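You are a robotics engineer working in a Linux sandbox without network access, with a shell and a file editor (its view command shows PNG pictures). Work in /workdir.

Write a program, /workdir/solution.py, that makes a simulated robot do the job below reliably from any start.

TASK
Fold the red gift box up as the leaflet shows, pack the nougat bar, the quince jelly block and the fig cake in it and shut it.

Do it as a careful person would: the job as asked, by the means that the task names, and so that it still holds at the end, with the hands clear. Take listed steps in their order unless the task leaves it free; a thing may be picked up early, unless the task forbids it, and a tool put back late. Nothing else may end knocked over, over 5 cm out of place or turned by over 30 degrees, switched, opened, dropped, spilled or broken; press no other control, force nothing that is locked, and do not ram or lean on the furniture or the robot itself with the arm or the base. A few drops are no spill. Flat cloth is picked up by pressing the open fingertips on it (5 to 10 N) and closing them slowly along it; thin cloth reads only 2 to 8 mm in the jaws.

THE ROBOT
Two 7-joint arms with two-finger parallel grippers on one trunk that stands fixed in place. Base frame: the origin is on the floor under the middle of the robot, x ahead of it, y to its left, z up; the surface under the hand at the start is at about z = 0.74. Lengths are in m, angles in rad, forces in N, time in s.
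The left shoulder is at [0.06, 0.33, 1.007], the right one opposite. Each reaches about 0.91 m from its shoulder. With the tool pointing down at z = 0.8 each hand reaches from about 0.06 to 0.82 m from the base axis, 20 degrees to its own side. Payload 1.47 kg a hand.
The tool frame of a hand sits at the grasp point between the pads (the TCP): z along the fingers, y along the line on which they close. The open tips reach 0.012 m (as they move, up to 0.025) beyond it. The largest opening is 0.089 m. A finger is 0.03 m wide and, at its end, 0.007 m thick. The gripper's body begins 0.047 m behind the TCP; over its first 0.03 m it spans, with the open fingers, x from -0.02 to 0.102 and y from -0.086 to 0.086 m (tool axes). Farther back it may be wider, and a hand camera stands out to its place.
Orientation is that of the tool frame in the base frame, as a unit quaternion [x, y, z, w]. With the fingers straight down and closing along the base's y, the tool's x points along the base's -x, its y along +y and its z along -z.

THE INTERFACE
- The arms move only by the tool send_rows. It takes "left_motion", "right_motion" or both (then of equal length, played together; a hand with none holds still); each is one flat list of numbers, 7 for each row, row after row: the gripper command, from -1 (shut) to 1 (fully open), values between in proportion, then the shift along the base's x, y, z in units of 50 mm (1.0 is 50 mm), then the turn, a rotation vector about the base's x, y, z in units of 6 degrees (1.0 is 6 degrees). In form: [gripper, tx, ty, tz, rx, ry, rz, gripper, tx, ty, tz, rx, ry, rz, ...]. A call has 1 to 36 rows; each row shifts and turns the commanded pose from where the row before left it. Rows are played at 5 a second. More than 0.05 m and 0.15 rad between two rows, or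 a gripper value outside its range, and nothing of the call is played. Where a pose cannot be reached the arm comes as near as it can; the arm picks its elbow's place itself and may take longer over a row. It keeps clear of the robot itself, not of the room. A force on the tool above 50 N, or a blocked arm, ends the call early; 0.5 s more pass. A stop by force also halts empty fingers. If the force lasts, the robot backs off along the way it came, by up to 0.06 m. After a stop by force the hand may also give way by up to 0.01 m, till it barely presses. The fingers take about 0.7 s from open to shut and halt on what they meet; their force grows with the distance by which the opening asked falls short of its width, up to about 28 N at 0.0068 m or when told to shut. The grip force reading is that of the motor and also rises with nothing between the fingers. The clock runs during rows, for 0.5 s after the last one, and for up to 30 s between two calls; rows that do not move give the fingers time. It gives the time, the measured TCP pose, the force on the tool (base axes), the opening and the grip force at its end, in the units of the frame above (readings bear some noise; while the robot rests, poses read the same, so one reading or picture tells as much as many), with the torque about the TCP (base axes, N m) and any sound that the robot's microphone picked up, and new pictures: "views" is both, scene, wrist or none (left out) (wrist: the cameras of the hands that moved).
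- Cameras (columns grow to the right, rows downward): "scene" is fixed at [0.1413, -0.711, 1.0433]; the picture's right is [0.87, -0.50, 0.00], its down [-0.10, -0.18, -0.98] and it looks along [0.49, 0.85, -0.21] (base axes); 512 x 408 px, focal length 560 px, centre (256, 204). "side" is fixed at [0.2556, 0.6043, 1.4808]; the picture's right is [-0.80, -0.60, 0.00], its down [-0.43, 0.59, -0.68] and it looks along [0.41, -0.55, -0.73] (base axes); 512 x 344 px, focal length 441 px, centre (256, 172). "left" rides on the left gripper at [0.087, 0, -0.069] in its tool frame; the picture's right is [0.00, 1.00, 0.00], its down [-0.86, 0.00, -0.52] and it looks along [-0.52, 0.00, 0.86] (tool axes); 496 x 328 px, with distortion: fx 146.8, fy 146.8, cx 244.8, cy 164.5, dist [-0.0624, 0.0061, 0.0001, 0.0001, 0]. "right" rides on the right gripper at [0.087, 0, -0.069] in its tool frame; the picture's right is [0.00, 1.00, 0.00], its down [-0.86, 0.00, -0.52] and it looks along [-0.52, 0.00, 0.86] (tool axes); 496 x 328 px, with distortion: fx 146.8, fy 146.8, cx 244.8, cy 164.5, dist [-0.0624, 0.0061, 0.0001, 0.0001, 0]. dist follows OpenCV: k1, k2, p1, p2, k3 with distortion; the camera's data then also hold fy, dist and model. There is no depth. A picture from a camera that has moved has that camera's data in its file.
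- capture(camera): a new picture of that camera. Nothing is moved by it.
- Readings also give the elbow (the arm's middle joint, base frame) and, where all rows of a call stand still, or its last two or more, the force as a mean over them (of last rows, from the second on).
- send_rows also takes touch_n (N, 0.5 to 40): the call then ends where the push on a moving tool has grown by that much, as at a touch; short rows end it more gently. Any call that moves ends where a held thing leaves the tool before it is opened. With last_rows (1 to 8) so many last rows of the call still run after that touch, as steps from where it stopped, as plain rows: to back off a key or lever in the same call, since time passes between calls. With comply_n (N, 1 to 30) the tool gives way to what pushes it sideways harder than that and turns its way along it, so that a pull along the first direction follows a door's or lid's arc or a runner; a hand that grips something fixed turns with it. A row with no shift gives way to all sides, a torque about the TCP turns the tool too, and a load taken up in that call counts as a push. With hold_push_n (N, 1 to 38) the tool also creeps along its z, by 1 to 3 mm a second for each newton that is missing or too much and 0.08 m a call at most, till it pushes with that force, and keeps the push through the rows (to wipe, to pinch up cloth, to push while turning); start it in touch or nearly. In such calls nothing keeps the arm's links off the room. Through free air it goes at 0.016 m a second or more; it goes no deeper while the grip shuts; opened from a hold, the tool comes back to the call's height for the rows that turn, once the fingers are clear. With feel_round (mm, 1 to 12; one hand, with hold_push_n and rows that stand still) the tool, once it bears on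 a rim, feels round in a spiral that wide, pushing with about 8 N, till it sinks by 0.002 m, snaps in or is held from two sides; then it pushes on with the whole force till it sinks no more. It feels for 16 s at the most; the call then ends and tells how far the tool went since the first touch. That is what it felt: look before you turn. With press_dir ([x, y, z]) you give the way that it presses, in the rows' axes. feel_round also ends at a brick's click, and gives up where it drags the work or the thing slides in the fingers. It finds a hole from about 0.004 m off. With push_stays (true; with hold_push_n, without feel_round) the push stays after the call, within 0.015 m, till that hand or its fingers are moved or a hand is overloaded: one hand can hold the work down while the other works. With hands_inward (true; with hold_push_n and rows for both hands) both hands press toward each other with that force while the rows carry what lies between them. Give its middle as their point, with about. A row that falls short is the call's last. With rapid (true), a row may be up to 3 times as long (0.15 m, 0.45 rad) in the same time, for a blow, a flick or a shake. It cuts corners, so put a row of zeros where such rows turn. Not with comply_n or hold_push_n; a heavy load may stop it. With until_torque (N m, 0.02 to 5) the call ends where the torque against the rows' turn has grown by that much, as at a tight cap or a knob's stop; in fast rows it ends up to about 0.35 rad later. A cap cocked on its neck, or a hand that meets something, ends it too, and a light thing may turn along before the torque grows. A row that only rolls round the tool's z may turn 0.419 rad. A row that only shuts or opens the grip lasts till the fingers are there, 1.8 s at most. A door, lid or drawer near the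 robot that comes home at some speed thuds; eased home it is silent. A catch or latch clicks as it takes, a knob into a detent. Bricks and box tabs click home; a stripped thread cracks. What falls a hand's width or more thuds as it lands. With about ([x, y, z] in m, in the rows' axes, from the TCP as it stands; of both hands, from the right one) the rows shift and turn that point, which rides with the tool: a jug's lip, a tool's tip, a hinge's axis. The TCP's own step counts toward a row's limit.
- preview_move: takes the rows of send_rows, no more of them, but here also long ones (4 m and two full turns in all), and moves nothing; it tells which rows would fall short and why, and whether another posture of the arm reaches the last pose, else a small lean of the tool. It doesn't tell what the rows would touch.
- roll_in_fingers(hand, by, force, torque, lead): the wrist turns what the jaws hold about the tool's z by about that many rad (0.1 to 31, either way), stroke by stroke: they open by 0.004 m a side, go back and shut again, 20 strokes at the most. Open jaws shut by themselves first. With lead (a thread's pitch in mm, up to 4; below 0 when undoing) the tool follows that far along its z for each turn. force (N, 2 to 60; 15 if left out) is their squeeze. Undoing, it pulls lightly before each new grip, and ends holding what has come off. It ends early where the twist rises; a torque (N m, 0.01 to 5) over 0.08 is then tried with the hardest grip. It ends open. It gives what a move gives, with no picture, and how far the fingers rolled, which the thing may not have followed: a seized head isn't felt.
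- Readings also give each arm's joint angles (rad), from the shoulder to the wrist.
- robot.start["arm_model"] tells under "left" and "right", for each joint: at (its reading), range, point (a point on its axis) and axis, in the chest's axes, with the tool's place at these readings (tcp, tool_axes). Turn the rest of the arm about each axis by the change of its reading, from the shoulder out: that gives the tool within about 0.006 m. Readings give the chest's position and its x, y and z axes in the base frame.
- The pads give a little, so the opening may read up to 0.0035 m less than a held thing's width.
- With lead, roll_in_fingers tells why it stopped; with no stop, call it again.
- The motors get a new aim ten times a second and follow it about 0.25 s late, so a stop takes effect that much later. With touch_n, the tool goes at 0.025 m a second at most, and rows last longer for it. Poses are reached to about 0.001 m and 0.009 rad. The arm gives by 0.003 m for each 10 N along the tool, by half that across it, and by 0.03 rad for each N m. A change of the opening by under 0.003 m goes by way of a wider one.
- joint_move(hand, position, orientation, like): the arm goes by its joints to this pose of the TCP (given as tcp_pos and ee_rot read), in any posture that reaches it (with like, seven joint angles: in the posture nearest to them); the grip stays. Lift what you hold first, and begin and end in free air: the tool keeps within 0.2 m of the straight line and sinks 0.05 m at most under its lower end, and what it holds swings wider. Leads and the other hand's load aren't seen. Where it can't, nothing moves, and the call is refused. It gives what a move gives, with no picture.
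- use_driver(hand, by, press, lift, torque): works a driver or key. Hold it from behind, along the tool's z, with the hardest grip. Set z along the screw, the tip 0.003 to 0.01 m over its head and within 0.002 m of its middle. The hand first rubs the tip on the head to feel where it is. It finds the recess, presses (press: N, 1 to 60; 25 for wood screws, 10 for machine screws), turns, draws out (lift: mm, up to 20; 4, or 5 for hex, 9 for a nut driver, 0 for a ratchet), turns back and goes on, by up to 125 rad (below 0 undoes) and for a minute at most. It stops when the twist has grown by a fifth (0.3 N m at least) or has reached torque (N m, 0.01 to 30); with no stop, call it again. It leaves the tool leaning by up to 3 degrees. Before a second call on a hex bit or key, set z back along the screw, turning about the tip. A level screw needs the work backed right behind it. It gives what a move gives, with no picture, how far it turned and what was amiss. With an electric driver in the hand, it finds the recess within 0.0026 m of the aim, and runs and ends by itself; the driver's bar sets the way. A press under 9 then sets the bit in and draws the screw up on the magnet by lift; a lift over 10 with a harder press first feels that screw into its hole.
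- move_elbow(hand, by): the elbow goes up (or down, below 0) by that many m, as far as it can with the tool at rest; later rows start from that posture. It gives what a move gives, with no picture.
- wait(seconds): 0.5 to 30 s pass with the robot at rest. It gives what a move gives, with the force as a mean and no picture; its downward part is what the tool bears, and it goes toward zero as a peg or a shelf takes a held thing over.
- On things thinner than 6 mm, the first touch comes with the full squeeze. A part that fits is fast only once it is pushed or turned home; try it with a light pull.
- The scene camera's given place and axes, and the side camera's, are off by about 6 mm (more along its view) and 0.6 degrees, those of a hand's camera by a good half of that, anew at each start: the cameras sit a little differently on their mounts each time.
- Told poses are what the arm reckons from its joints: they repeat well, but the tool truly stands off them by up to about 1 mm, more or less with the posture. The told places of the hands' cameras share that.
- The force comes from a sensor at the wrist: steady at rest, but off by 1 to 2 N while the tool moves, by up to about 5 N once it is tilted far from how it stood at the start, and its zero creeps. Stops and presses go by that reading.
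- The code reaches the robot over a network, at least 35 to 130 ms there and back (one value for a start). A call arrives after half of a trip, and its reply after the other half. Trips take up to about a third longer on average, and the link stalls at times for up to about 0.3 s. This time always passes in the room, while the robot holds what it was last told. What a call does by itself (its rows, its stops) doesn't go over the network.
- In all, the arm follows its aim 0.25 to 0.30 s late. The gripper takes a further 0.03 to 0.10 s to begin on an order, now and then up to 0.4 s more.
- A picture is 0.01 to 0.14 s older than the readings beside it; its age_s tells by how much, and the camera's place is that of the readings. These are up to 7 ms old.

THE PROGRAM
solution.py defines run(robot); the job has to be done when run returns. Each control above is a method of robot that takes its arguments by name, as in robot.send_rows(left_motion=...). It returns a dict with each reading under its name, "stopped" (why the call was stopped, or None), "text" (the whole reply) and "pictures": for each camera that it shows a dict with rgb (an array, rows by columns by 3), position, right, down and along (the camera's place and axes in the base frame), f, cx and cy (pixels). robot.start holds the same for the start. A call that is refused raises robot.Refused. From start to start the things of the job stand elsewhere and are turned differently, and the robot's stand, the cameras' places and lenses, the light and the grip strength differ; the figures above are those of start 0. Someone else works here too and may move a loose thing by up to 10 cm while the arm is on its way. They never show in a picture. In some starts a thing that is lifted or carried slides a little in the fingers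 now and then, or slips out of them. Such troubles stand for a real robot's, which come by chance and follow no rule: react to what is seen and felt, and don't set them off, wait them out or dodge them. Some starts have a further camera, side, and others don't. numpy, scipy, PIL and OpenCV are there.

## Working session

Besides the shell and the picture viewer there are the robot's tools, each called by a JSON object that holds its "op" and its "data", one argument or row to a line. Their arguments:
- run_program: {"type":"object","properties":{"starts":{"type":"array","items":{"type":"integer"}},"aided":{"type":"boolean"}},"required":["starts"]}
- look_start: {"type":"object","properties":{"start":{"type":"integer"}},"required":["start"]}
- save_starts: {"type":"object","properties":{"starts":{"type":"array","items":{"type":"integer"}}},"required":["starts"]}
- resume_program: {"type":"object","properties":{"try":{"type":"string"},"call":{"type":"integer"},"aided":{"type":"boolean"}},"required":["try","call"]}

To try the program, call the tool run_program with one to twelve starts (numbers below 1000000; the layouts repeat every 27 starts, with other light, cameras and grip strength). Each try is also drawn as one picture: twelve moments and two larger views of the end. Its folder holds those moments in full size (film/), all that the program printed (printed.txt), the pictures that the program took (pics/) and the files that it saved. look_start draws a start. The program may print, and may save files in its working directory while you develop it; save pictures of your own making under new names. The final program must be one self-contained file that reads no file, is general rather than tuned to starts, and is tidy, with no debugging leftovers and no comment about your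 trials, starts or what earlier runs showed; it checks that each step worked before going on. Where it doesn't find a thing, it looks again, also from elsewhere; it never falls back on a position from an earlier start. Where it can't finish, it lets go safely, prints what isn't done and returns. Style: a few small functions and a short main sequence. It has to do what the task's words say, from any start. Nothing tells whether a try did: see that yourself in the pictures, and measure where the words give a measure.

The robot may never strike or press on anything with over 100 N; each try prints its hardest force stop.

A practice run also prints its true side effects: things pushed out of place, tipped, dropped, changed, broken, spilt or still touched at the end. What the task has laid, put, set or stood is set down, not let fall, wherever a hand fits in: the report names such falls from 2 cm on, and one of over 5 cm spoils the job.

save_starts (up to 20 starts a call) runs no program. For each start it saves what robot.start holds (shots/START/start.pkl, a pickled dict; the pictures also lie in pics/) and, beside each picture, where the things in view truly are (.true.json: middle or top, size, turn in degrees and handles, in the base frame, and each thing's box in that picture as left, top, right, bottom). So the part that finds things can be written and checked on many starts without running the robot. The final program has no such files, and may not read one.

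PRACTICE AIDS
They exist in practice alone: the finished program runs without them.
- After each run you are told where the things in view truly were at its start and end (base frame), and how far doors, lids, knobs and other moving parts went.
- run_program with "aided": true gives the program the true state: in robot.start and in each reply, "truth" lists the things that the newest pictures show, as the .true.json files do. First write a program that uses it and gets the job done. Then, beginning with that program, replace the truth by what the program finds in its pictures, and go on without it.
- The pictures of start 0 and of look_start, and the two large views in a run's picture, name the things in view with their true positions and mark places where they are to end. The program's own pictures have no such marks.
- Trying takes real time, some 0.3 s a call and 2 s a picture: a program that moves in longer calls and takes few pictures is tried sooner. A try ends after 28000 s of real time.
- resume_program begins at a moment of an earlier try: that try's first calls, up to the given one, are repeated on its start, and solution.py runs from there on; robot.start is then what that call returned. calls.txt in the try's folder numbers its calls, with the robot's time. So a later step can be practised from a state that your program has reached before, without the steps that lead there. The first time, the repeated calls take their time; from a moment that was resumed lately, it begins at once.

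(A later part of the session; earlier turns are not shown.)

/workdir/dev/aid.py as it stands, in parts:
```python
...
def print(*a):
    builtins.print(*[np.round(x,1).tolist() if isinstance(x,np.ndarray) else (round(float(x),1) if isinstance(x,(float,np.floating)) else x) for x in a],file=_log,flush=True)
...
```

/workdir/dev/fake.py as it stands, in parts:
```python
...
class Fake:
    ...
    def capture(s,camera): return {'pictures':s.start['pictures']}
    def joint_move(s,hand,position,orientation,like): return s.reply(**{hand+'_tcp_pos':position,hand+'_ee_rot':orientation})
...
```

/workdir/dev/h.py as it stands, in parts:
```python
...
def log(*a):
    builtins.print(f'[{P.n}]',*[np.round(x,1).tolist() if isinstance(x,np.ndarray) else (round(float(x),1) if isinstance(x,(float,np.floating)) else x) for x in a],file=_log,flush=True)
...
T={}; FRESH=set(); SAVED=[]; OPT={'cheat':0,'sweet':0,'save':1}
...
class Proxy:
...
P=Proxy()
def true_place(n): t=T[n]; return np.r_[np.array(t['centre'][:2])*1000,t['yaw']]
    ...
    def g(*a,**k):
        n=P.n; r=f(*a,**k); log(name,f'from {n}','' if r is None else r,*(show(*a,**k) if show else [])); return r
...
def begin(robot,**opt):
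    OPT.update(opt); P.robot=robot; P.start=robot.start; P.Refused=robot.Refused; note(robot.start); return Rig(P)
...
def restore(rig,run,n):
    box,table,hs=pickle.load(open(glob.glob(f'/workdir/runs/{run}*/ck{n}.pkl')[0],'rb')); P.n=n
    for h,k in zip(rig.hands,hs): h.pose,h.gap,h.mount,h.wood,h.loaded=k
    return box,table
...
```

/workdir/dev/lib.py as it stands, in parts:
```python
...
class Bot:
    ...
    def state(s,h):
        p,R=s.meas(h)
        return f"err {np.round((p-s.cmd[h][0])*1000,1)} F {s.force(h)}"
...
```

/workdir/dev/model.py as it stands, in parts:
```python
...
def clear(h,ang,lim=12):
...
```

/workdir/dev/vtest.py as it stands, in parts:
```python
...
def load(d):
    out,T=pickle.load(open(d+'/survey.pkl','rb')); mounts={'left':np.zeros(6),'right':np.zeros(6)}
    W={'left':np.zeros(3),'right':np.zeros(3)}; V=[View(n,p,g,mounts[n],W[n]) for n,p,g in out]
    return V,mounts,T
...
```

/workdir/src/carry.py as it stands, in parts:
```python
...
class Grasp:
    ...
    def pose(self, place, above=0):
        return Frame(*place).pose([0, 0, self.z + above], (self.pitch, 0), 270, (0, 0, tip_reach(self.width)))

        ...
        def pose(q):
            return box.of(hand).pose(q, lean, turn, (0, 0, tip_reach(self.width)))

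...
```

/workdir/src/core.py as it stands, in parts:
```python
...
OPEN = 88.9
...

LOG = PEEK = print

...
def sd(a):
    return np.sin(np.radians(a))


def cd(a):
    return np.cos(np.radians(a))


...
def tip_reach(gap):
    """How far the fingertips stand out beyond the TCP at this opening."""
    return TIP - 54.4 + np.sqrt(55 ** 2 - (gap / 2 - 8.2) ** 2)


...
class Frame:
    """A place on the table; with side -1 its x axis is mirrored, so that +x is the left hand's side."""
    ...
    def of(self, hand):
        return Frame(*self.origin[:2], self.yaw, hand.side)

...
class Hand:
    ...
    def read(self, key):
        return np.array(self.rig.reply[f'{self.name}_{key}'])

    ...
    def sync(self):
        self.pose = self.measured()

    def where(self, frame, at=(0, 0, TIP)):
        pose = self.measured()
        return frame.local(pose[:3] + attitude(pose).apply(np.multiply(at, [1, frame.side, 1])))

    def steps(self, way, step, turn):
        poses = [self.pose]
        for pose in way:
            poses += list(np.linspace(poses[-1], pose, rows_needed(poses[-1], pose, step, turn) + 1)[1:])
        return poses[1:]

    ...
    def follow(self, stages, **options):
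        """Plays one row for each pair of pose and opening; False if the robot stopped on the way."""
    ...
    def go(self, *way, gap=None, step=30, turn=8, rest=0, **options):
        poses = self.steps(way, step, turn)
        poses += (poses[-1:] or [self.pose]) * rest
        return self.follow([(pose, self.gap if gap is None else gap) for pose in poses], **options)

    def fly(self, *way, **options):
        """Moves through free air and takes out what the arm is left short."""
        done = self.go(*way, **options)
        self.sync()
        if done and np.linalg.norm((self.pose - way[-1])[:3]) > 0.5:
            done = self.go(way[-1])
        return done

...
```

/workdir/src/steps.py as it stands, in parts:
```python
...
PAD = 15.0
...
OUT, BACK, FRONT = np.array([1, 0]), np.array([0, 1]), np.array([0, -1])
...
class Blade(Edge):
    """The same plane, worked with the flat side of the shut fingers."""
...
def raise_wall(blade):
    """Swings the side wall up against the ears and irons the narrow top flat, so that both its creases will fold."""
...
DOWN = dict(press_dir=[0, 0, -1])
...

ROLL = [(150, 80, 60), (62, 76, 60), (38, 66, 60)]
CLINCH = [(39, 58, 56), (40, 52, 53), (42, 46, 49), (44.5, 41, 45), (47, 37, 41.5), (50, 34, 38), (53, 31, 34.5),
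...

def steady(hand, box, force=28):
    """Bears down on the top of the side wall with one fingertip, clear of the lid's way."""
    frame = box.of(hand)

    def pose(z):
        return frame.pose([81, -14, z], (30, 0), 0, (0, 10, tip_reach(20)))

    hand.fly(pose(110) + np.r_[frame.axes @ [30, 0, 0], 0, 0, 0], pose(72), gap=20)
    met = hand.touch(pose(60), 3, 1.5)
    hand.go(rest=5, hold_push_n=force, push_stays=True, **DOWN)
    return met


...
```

```bash
cd /workdir
cat >> dev/h.py <<'E'
def state_at(run,n):
    with open(glob.glob(f'/workdir/runs/{run}*/views.pkl')[0],'rb') as f:
        while True:
            r=pickle.load(f)
            if r[0]=='box' and r[1]==n: return r
def tab(hand,tag,box=None):
    if not T: return
    FRESH.clear(); P.capture(camera=hand.other.name); n=hand.name; g=lambda c:T[c]['now'] if c in T else 0
    if f'{n} inner wall' not in FRESH or f'{n} outer wall' not in FRESH or f'{n} wall top' not in FRESH: k=set(FRESH); P.capture(camera='scene'); FRESH.update(k)
    a=[g(f'{n} {c}') for c in ('outer wall','wall top','inner wall')]; c=np.cumsum(a); L=np.array([63.05,6.8,62.9])
    fr=Frame(*true_place('red gift box'),hand.side); gap=hand.read('finger_gap')*1000
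    log(tag,a,'tab',np.r_[83.25+L@cd(c),1.5+L@sd(c)],'F/B',g('front wall'),g('back wall'),'ears',g(f'{n} front ear'),g(f'{n} back ear'),'pad',hand.where(fr,(PAD,gap/2,tip_reach(gap))),'g',gap,hand.read('grasp_force'),'F',hand.read('wrist_force')@fr.axes,'box',np.round(np.array(T['red gift box']['centre'])*1000),T['red gift box']['yaw'],T['red gift box']['tilt'])
E
cat > solution.py <<'E'
import sys; sys.path.insert(0,'/workdir/dev')
from h import *
import h
def run(robot):
    rig=begin(robot); box,table=restore(rig,'051_start0',107); P.n=196
    r=state_at('051_start0',196); box.state=r[5].copy(); box.state[:3]+=[0,1.4,0]; box.unchecked=[]
    hand=rig.right; hand.pose[5]=-90; rig.left.pose[5]=450
    for k in rig.hands: k.sync()
    hand.gap=OPEN; rig.left.gap=0
    try:
        raise_wall(Blade(hand, box, OUT, -15)); tab(hand,'raised')
        frame = box.of(hand)
        def inner(x, z, gap):
            return frame.pose([x, 3, z], (0, -30), 0, (PAD, gap / 2, tip_reach(gap)))
        hand.fly(inner(170, 150, 60), inner(*ROLL[0]), gap=60); log(hand.read('joint angles'))
        hand.go(*[inner(*k) for k in ROLL[1:]], step=5); tab(hand,'rolled')
        hand.follow([(inner(*k), k[2]) for k in CLINCH]); tab(hand,'clinch'); log(hand.read('joint angles'))
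        hand.go(inner(73.5, 10, 11.5), step=3); tab(hand,'low')
        hand.go(inner(80, 10, 0), gap=0, rest=1); tab(hand,'pinch')
        for gap in 0, 8, 13, 9, 0:
            hand.go(gap=gap, rest=2)
            hand.go(rest=5, hold_push_n=22, push_stays=True, **DOWN); tab(hand,f'press{gap}')
            if rig.clicks: break
        for c in 'left','right','side','scene': P.capture(camera=c)
    except Exception: log(traceback.format_exc()[-600:])
E
cat tools/last.sh tools/pics.py
```

```text
d=$(ls -d runs/*/ | sort | tail -1); echo $d; grep -v 'changed by as much' $d/log.txt | cut -c1-${1:-260}
import sys,glob,cv2,numpy as np
# usage: pics.py run scale cols name...
run=sorted(glob.glob('runs/*/'))[-1] if sys.argv[1]=='last' else glob.glob(f'runs/{sys.argv[1]}*/')[0]
sc=float(sys.argv[2]); cols=int(sys.argv[3]); fs=[]
for n in sys.argv[4:]:
    fs+=sorted(glob.glob(run+n+'*.png') if '/' in n else glob.glob(run+'pics/'+n+'*.png'))
ims=[]
for f in fs:
    im=cv2.imread(f); im=cv2.resize(im,None,fx=sc,fy=sc,interpolation=cv2.INTER_CUBIC if sc>1 else cv2.INTER_AREA)
    cv2.putText(im,f.split('/')[-1][:-4],(3,14),0,0.5,(0,255,0),1); ims.append(im)
W=max(i.shape[1] for i in ims);H=max(i.shape[0] for i in ims)
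M=np.zeros((H*((len(ims)+cols-1)//cols),W*cols,3),'u1')
for k,i in enumerate(ims): M[k//cols*H:k//cols*H+i.shape[0],k%cols*W:k%cols*W+i.shape[1]]=i
cv2.imwrite('view/a.png',M); print(M.shape,len(ims))
```

{"op": "resume_program", "data": {
  "try": "051_start0",
  "call": 196,
  "aided": true
}}

```text
start 0: the program ran to its end; ended at 529 s after 30 calls; force stops 0; side effects: gift box front is still touched; gift box right side is still touched; gift box right inner is still touched; picture: runs/052_start0/film.png
truly, at the start (base frame, m): red gift box middle [0.572, 0.085, 0.741], turned -66.0 degrees; nougat bar middle [0.51, -0.229, 0.748], turned 87.0 degrees; red gift box inside top [0.576, 0.087, 0.743], turned -66.0 degrees; quince jelly block middle [0.456, -0.127, 0.748], turned -152.0 degrees; fig cake middle [0.802, 0.304, 0.748], turned -94.0 degrees; long peg middle [0.619, -0.4, 0.798], turned 90.0 degrees; short peg middle [0.571, -0.4, 0.778], turned 90.0 degrees; long peg middle [0.619, -0.436, 0.798], turned 90.0 degrees; short peg middle [0.571, -0.436, 0.778], turned 90.0 degrees; red gift box left front ear middle [0.461, 0.145, 0.741], turned to -0.0 degrees (shut 90.0, open 0.0); red gift box left wall top middle [0.51, 0.222, 0.741], turned to -0.0 degrees (shut 90.0, open 0.0); red gift box left outer wall middle [0.525, 0.19, 0.741], turned to -0.0 degrees (shut 90.0, open 0.0); red gift box left inner wall middle [0.496, 0.253, 0.741], turned to -0.0 degrees (shut 90.0, open 0.0); long peg middle [0.619, -0.472, 0.798], turned 90.0 degrees; red gift box right inner wall middle [0.648, -0.082, 0.741], turned to -0.0 degrees (shut 90.0, open 0.0); short peg middle [0.571, -0.472, 0.778], turned 90.0 degrees
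truly, at the end (base frame, m): red gift box middle [0.46, 0.087, 0.741], turned -89.0 degrees; nougat bar middle [0.51, -0.229, 0.748], turned 87.0 degrees; quince jelly block middle [0.589, -0.19, 0.748], turned -90.0 degrees; fig cake middle [0.802, 0.304, 0.748], turned -94.0 degrees; red gift box right inner wall middle [0.462, 0.011, 0.774], turned to 96.5 degrees (shut 90.0, open 0.0); red gift box right outer wall middle [0.462, 0.004, 0.773], turned to 90.2 degrees (shut 90.0, open 0.0); red gift box right wall top middle [0.462, 0.008, 0.805], turned to 84.0 degrees (shut 90.0, open 0.0); red gift box right back ear middle [0.491, 0.008, 0.773], turned to 89.7 degrees (shut 90.0, open 0.0); red gift box right front ear middle [0.434, 0.007, 0.773], turned to 89.7 degrees (shut 90.0, open 0.0); red gift box front wall middle [0.412, 0.086, 0.773], turned to 86.4 degrees (shut 90.0, open 0.0); red gift box left front ear middle [0.43, 0.164, 0.773], turned to 95.8 degrees (shut 90.0, open 0.0); red gift box right lid wing middle [0.517, -0.006, 0.848], turned to 0.0 degrees (shut 90.0, open 0.0); red gift box left back ear middle [0.487, 0.165, 0.773], turned to 96.5 degrees (shut 90.0, open 0.0); red gift box back wall middle [0.509, 0.088, 0.773], turned to 85.5 degrees (shut 90.0, open 0.0); red gift box left outer wall middle [0.458, 0.202, 0.742], turned to 0.7 degrees (shut 90.0, open 0.0); red gift box lid middle [0.515, 0.088, 0.849], turned to -0.1 degrees (shut 90.0, open 0.0)
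truly, parts that move: red gift box left front ear turns from 90 (shut) to 0 (open) degrees: -0 at the start, -13.3 to 163.3 on the way, 95.8 at the end; red gift box left wall top turns from 90 (shut) to 0 (open) degrees: -0 at the start, -0.1 to -0 on the way, -0 at the end; red gift box left outer wall turns from 90 (shut) to 0 (open) degrees: -0 at the start, -0 to 0.7 on the way, 0.7 at the end; red gift box left inner wall turns from 90 (shut) to 0 (open) degrees: -0 at the start, -0.1 to -0 on the way, -0 at the end; red gift box right inner wall turns from 90 (shut) to 0 (open) degrees: -0 at the start, -0 to 104.1 on the way, 96.5 at the end; red gift box left back ear turns from 90 (shut) to 0 (open) degrees: 0 at the start, -22.8 to 161.9 on the way, 96.5 at the end; red gift box front wall turns from 90 (shut) to 0 (open) degrees: 0 at the start, 0 to 141.4 on the way, 86.4 at the end; red gift box right front ear turns from 90 (shut) to 0 (open) degrees: -0 at the start, -13.3 to 162.3 on the way, 89.7 at the end
```

```bash
cd /workdir; sh tools/last.sh
```

```text
runs/052_start0/
[208] raised [90.9, 85.4, 22.3] tab [15.9, 44.9] F/B 86.5 85.6 ears 96.8 100.0 pad [188.0, -16.0, 160.5] g 0.0 20.9 F [-0.1, 0.1, 0.4] box [460.0, 87.0, 742.0] -89.0 0
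[211] [1.5, 0.1, -1.0, 2.5, -1.0, 0.2, -1.7]
[213] rolled [90.4, 63.2, 29.6] tab [13.9, 64.1] F/B 86.5 85.5 ears 96.8 96.6 pad [35.3, 2.9, 66.8] g 60.0 0.0 F [0.6, -0.6, 1.3] box [460.0, 87.0, 742.0] -89.0 0
[215] clinch [89.3, 82.4, 84.9] tab [62.7, 4.3] F/B 86.2 85.6 ears 90.1 90.0 pad [67.1, 3.2, 27.8] g 18.0 17.9 F [1.3, -2.1, 8.1] box [460.0, 87.0, 741.0] -89.0 0
[215] [1.5, 0.4, -0.7, 2.3, -0.6, 0.1, -1.8]
[217] low [90.4, 79.4, 87.9] tab [62.7, 4.3] F/B 86.3 85.6 ears 90.1 90.0 pad [66.2, 3.9, 26.1] g 18.3 18.0 F [7.3, -8.1, 31.9] box [460.0, 87.0, 741.0] -89.0 0
[219] pinch [90.4, 73.9, 96.8] tab [66.5, 4.2] F/B 86.3 85.6 ears 90.1 90.1 pad [68.8, 3.7, 25.8] g 15.9 27.3 F [9.5, -8.4, 34.2] box [460.0, 87.0, 741.0] -89.0 0
[221] HEARD click
[222] press0 [90.2, 83.9, 96.5] tab [76.9, 2.4] F/B 86.4 85.5 ears 89.7 89.7 pad [75.0, 4.5, 18.9] g 9.6 27.6 F [8.1, -5.8, 21.4] box [460.0, 87.0, 741.0] -89.0 0
```

```bash
cd /workdir && ls runs/052_start0/pics | tail -24; python3 tools/pics.py 052 1.0 3 $(ls runs/052_start0/pics | grep png | tail -9 | sed 's/.png//')
```

```text
233_right.json
233_right.png
245_left.json
245_left.png
246_scene.json
246_scene.png
251_left.json
251_left.png
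253_left.json
253_left.png
255_left.json
255_left.png
257_left.json
257_left.png
260_left.json
260_left.png
261_left.json
261_left.png
262_right.json
262_right.png
263_side.json
263_side.png
264_scene.json
264_scene.png
(1224, 1536, 3) 9
```

View /workdir/view/a.png

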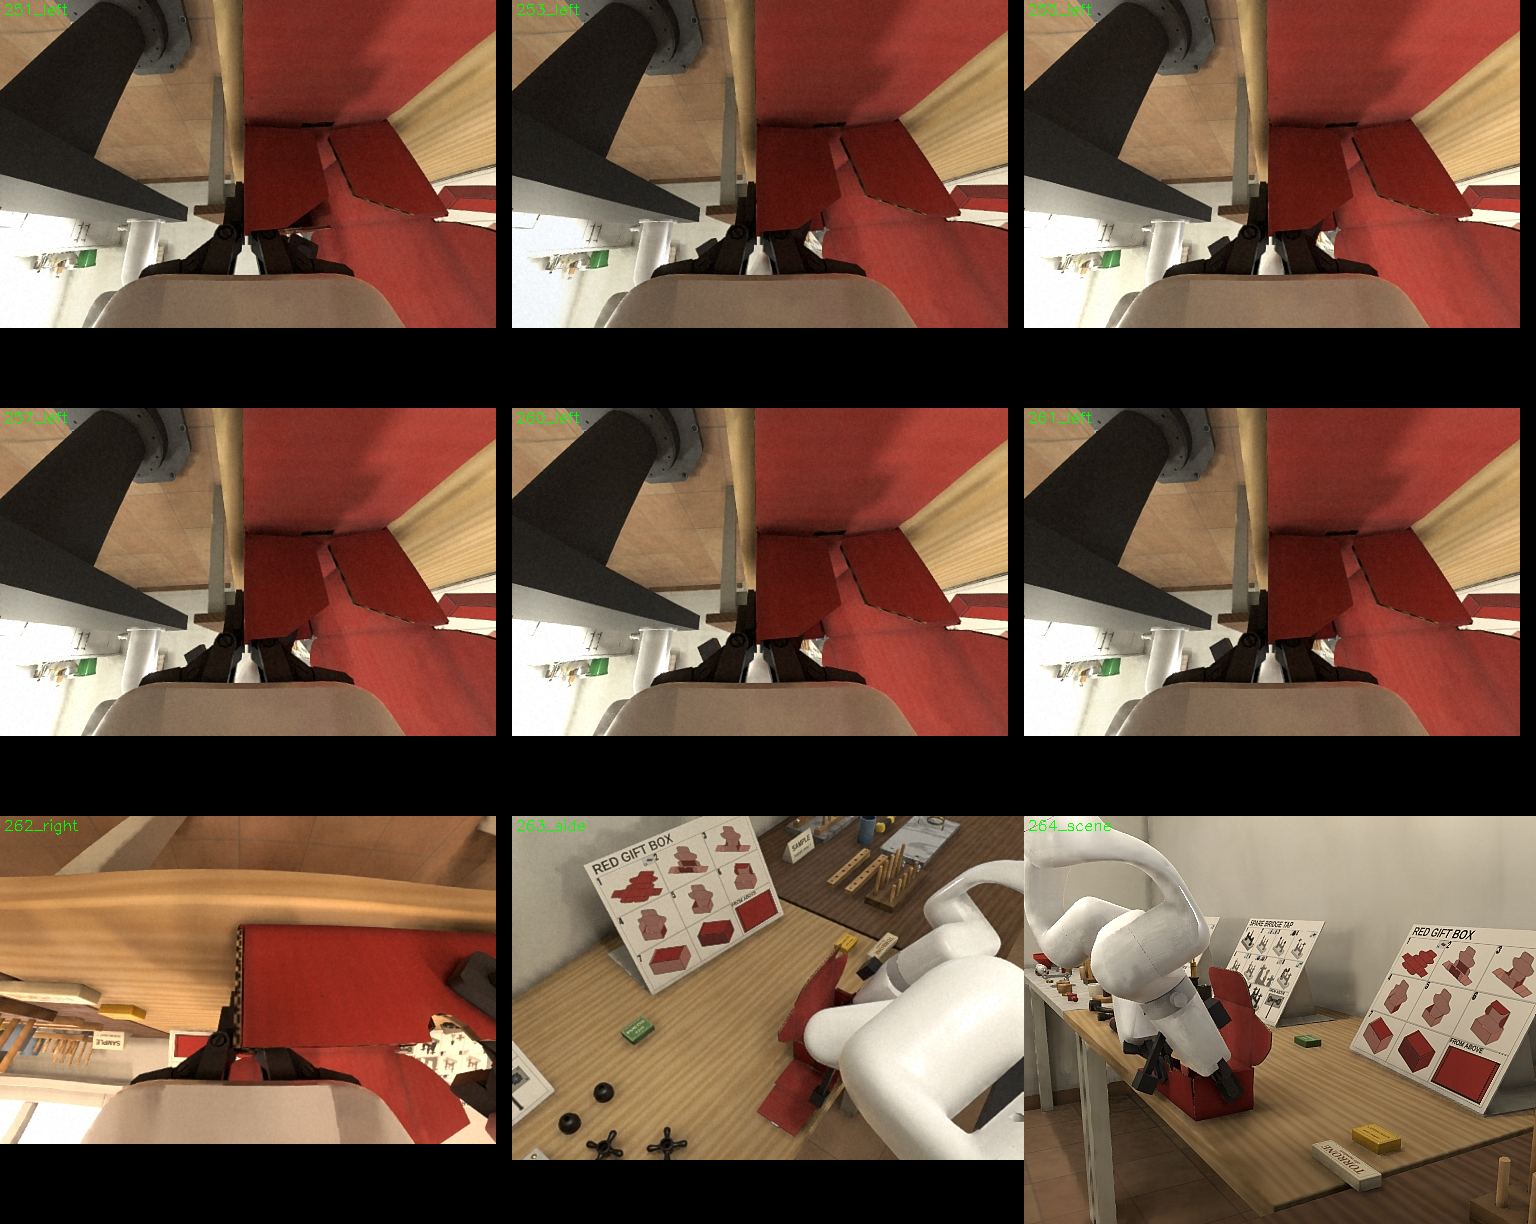

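```bash
cd /workdir && python3 - <<'E'
import cv2,numpy as np
a=cv2.imread('runs/052_start0/pics/246_scene.png')[130:330,60:300]; b=cv2.imread('runs/052_start0/pics/245_left.png')[90:290,200:440]
cv2.imwrite('view/a.png',cv2.resize(np.hstack([a,b]),None,fx=3,fy=3,interpolation=cv2.INTER_CUBIC))
E
```

```text
(no output)
```

View /workdir/view/a.png

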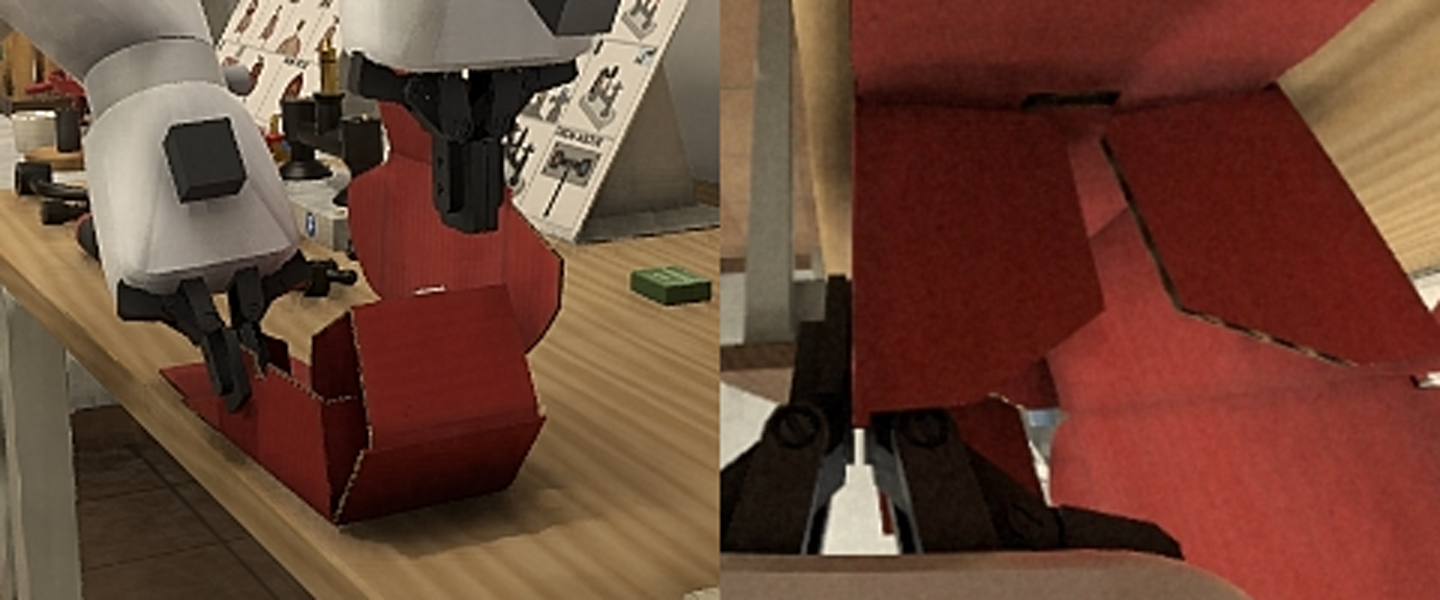

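```bash
cd /workdir
python3 - <<'E'
import re
s=open('/workdir/src/steps.py').read()
a=s.index('ROLL = ['); b=s.index('def steady(')
s=s[:a]+'''ROLL = [(150, 80), (62, 76), (38, 66)]
CURL = [(39, 58), (40, 52), (42, 46), (44, 40), (46, 34), (48, 28), (50, 23), (52, 18), (53, 14), (54, 12)]


def roll_wall(hand, box):
    """Rolls the inner half of the side wall over the ears, pinches it to them and presses its tab home; True if that clicked.
    The pinch is low and rises a little, as pads that drag downward would jam the tab on the floor."""
    frame, clicks = box.of(hand), hand.rig.clicks

    def inner(x, z, gap):
        return frame.pose([x, 3, z], (0, -30), 0, (PAD, gap / 2, tip_reach(gap)))

    def astride(*way):
        hand.follow([(inner(x, z, 86 - x), 86 - x) for x, z in way])

    def pressed(gap):
        hand.go(gap=gap, rest=2)
        hand.go(rest=5, hold_push_n=22, push_stays=True, **DOWN)
        TAB(hand, f'press{gap}')
        return hand.rig.clicks > clicks

    hand.fly(inner(170, 150, 60), inner(*ROLL[0], 60), gap=60)
    hand.go(*[inner(*k, 60) for k in ROLL[1:]], step=5)
    hand.follow([(inner(x, z, min(96 - x, 120 - 1.6 * x)), min(96 - x, 120 - 1.6 * x)) for x, z in CURL])
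    TAB(hand, 'curled')
    for _ in range(4):
        astride(*np.linspace((57, 12), (75, 15), 7))
        TAB(hand, 'closed')
        hand.go(inner(80, 16, 0), gap=0, rest=2)
        TAB(hand, 'pinched')
        if hand.rig.clicks > clicks or any(map(pressed, (0, 8, 13))):
            break
        astride((70, 12), (66, 12), (63, 12), (60, 12))
    hand.go(inner(70, 14, 20), gap=20, rest=1)
    hand.go(inner(70, 100, 20), step=15)
    return hand.rig.clicks > clicks


'''+s[b:]
open('/workdir/src/steps.py','w').write(s)
s=open('/workdir/src/core.py').read().replace('LOG = PEEK = print','LOG = PEEK = TAB = print'); open('/workdir/src/core.py','w').write(s)
E
echo "for m in (core,see,top,steps,carry,main): m.TAB=tab" >> dev/h.py
cat > solution.py <<'E'
import sys; sys.path.insert(0,'/workdir/dev')
from h import *
import h
def run(robot):
    rig=begin(robot); box,table=restore(rig,'051_start0',107); P.n=196
    r=state_at('051_start0',196); box.state=r[5].copy(); box.state[:3]+=[0,1.4,0]; box.unchecked=[]
    hand=rig.right; hand.pose[5]=-90; rig.left.pose[5]=450
    for k in rig.hands: k.sync()
    hand.gap=OPEN; rig.left.gap=0
    try:
        raise_wall(Blade(hand, box, OUT, -15))
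        log(roll_wall(hand,box)); tab(hand,'end')
    except Exception: log(traceback.format_exc()[-600:])
E
python3 -c "
import numpy as np
for x,z in [(39, 58), (40, 52), (42, 46), (44, 40), (46, 34), (48, 28), (50, 23), (52, 18), (53, 14), (54, 12)]: g=min(96-x,120-1.6*x); print(x,z,g,x+g, round(np.hypot(77-x,66-z)), round(np.degrees(np.arctan2(66-z,77-x))))"
```

```text
39 58 57 96 39 12
40 52 56 96 40 21
42 46 52.8 94.8 40 30
44 40 49.599999999999994 93.6 42 38
46 34 46.39999999999999 92.39999999999999 45 46
48 28 43.19999999999999 91.19999999999999 48 53
50 23 40.0 90.0 51 58
52 18 36.8 88.8 54 62
53 14 35.19999999999999 88.19999999999999 57 65
54 12 33.599999999999994 87.6 59 67
```

{"op": "resume_program", "data": {
  "try": "051_start0",
  "call": 196,
  "aided": true
}}

```text
start 0: the program ran to its end; ended at 534 s after 30 calls; force stops 0; side effects: gift box front is still touched; picture: runs/053_start0/film.png
truly, at the start (base frame, m): red gift box middle [0.572, 0.085, 0.741], turned -66.0 degrees; nougat bar middle [0.51, -0.229, 0.748], turned 87.0 degrees; red gift box inside top [0.576, 0.087, 0.743], turned -66.0 degrees; quince jelly block middle [0.456, -0.127, 0.748], turned -152.0 degrees; fig cake middle [0.802, 0.304, 0.748], turned -94.0 degrees; long peg middle [0.619, -0.4, 0.798], turned 90.0 degrees; short peg middle [0.571, -0.4, 0.778], turned 90.0 degrees; long peg middle [0.619, -0.436, 0.798], turned 90.0 degrees; short peg middle [0.571, -0.436, 0.778], turned 90.0 degrees; red gift box left front ear middle [0.461, 0.145, 0.741], turned to -0.0 degrees (shut 90.0, open 0.0); red gift box left wall top middle [0.51, 0.222, 0.741], turned to -0.0 degrees (shut 90.0, open 0.0); red gift box left outer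 wall middle [0.525, 0.19, 0.741], turned to -0.0 degrees (shut 90.0, open 0.0); red gift box left inner wall middle [0.496, 0.253, 0.741], turned to -0.0 degrees (shut 90.0, open 0.0); long peg middle [0.619, -0.472, 0.798], turned 90.0 degrees; red gift box right inner wall middle [0.648, -0.082, 0.741], turned to -0.0 degrees (shut 90.0, open 0.0); short peg middle [0.571, -0.472, 0.778], turned 90.0 degrees
truly, at the end (base frame, m): red gift box middle [0.46, 0.088, 0.742], turned -89.0 degrees; nougat bar middle [0.51, -0.229, 0.748], turned 87.0 degrees; red gift box inside top [0.464, 0.088, 0.743], turned -89.0 degrees; quince jelly block middle [0.589, -0.19, 0.748], turned -90.0 degrees; fig cake middle [0.802, 0.304, 0.748], turned -94.0 degrees; red gift box front wall middle [0.412, 0.086, 0.773], turned to 86.9 degrees (shut 90.0, open 0.0); red gift box left front ear middle [0.43, 0.165, 0.773], turned to 95.8 degrees (shut 90.0, open 0.0); red gift box right wall top middle [0.462, 0.007, 0.805], turned to 82.6 degrees (shut 90.0, open 0.0); red gift box right lid wing middle [0.517, -0.006, 0.849], turned to 0.0 degrees (shut 90.0, open 0.0); red gift box right inner wall middle [0.462, 0.011, 0.775], turned to 96.7 degrees (shut 90.0, open 0.0); red gift box right outer wall middle [0.462, 0.004, 0.773], turned to 89.5 degrees (shut 90.0, open 0.0); red gift box left back ear middle [0.487, 0.166, 0.773], turned to 96.5 degrees (shut 90.0, open 0.0); red gift box right back ear middle [0.491, 0.008, 0.773], turned to 89.3 degrees (shut 90.0, open 0.0); red gift box right front ear middle [0.434, 0.007, 0.773], turned to 89.4 degrees (shut 90.0, open 0.0); red gift box lid middle [0.515, 0.089, 0.85], turned to -0.1 degrees (shut 90.0, open 0.0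); red gift box left outer wall middle [0.457, 0.203, 0.742], turned to 0.8 degrees (shut 90.0, open 0.0)
truly, parts that move: red gift box left front ear turns from 90 (shut) to 0 (open) degrees: -0 at the start, -0 to 95.8 on the way, 95.8 at the end; red gift box left wall top turns from 90 (shut) to 0 (open) degrees: -0 at the start, -0 to -0 on the way, -0 at the end; red gift box left outer wall turns from 90 (shut) to 0 (open) degrees: -0 at the start, -0 to 0.9 on the way, 0.8 at the end; red gift box left inner wall turns from 90 (shut) to 0 (open) degrees: -0 at the start, -0 to -0 on the way, -0 at the end; red gift box right inner wall turns from 90 (shut) to 0 (open) degrees: -0 at the start, -0 to 110.5 on the way, 96.7 at the end; red gift box front wall turns from 90 (shut) to 0 (open) degrees: 86.4 at the start, 86.3 to 88.6 on the way, 86.9 at the end; red gift box left back ear turns from 90 (shut) to 0 (open) degrees: 96.5 at the start, 96.5 to 96.5 on the way, 96.5 at the end; red gift box back wall turns from 90 (shut) to 0 (open) degrees: 86.3 at the start, 85.4 to 86.3 on the way, 85.4 at the end
```

```bash
cd /workdir; sh tools/last.sh
```

```text
runs/053_start0/
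[213] curled [89.6, 96.8, 57.5] tab [49.3, 7.3] F/B 86.3 85.5 ears 92.2 92.2 pad [51.2, 2.8, 12.8] g 33.9 0.8 F [-0.6, 0.0, 2.0] box [460.0, 87.0, 742.0] -89.0 0
[215] closed [89.7, 70.4, 106.2] tab [73.1, 4.1] F/B 88.6 85.5 ears 89.7 89.8 pad [72.5, 2.5, 14.6] g 12.5 3.7 F [2.2, -1.2, -0.6] box [460.0, 87.0, 743.0] -89.0 2
[217] pinched [90.2, 69.5, 110.5] tab [76.9, 4.0] F/B 88.6 85.5 ears 89.7 89.7 pad [75.2, 2.8, 14.7] g 9.6 17.2 F [4.0, -1.2, -1.3] box [460.0, 87.0, 743.0] -89.0 2
[220] press0 [90.3, 70.6, 109.4] tab [76.8, 3.9] F/B 86.4 85.5 ears 89.8 89.8 pad [75.7, 4.1, 12.0] g 9.6 17.6 F [9.7, -5.6, 21.6] box [460.0, 88.0, 741.0] -89.0 0
[221] HEARD click
[223] press8 [90.2, 81.2, 98.9] tab [76.6, 2.7] F/B 86.4 85.4 ears 89.8 89.8 pad [74.9, 2.6, 10.0] g 9.6 6.5 F [9.3, -4.8, 20.9] box [460.0, 88.0, 741.0] -88.0 0
[225] True
[226] end [89.5, 82.6, 96.7] tab [75.7, 2.6] F/B 86.9 85.4 ears 89.4 89.3 pad [67.3, 2.3, 90.2] g 19.7 0.1 F [-0.1, -0.6, 0.9] box [460.0, 88.0, 742.0] -89.0 0
```

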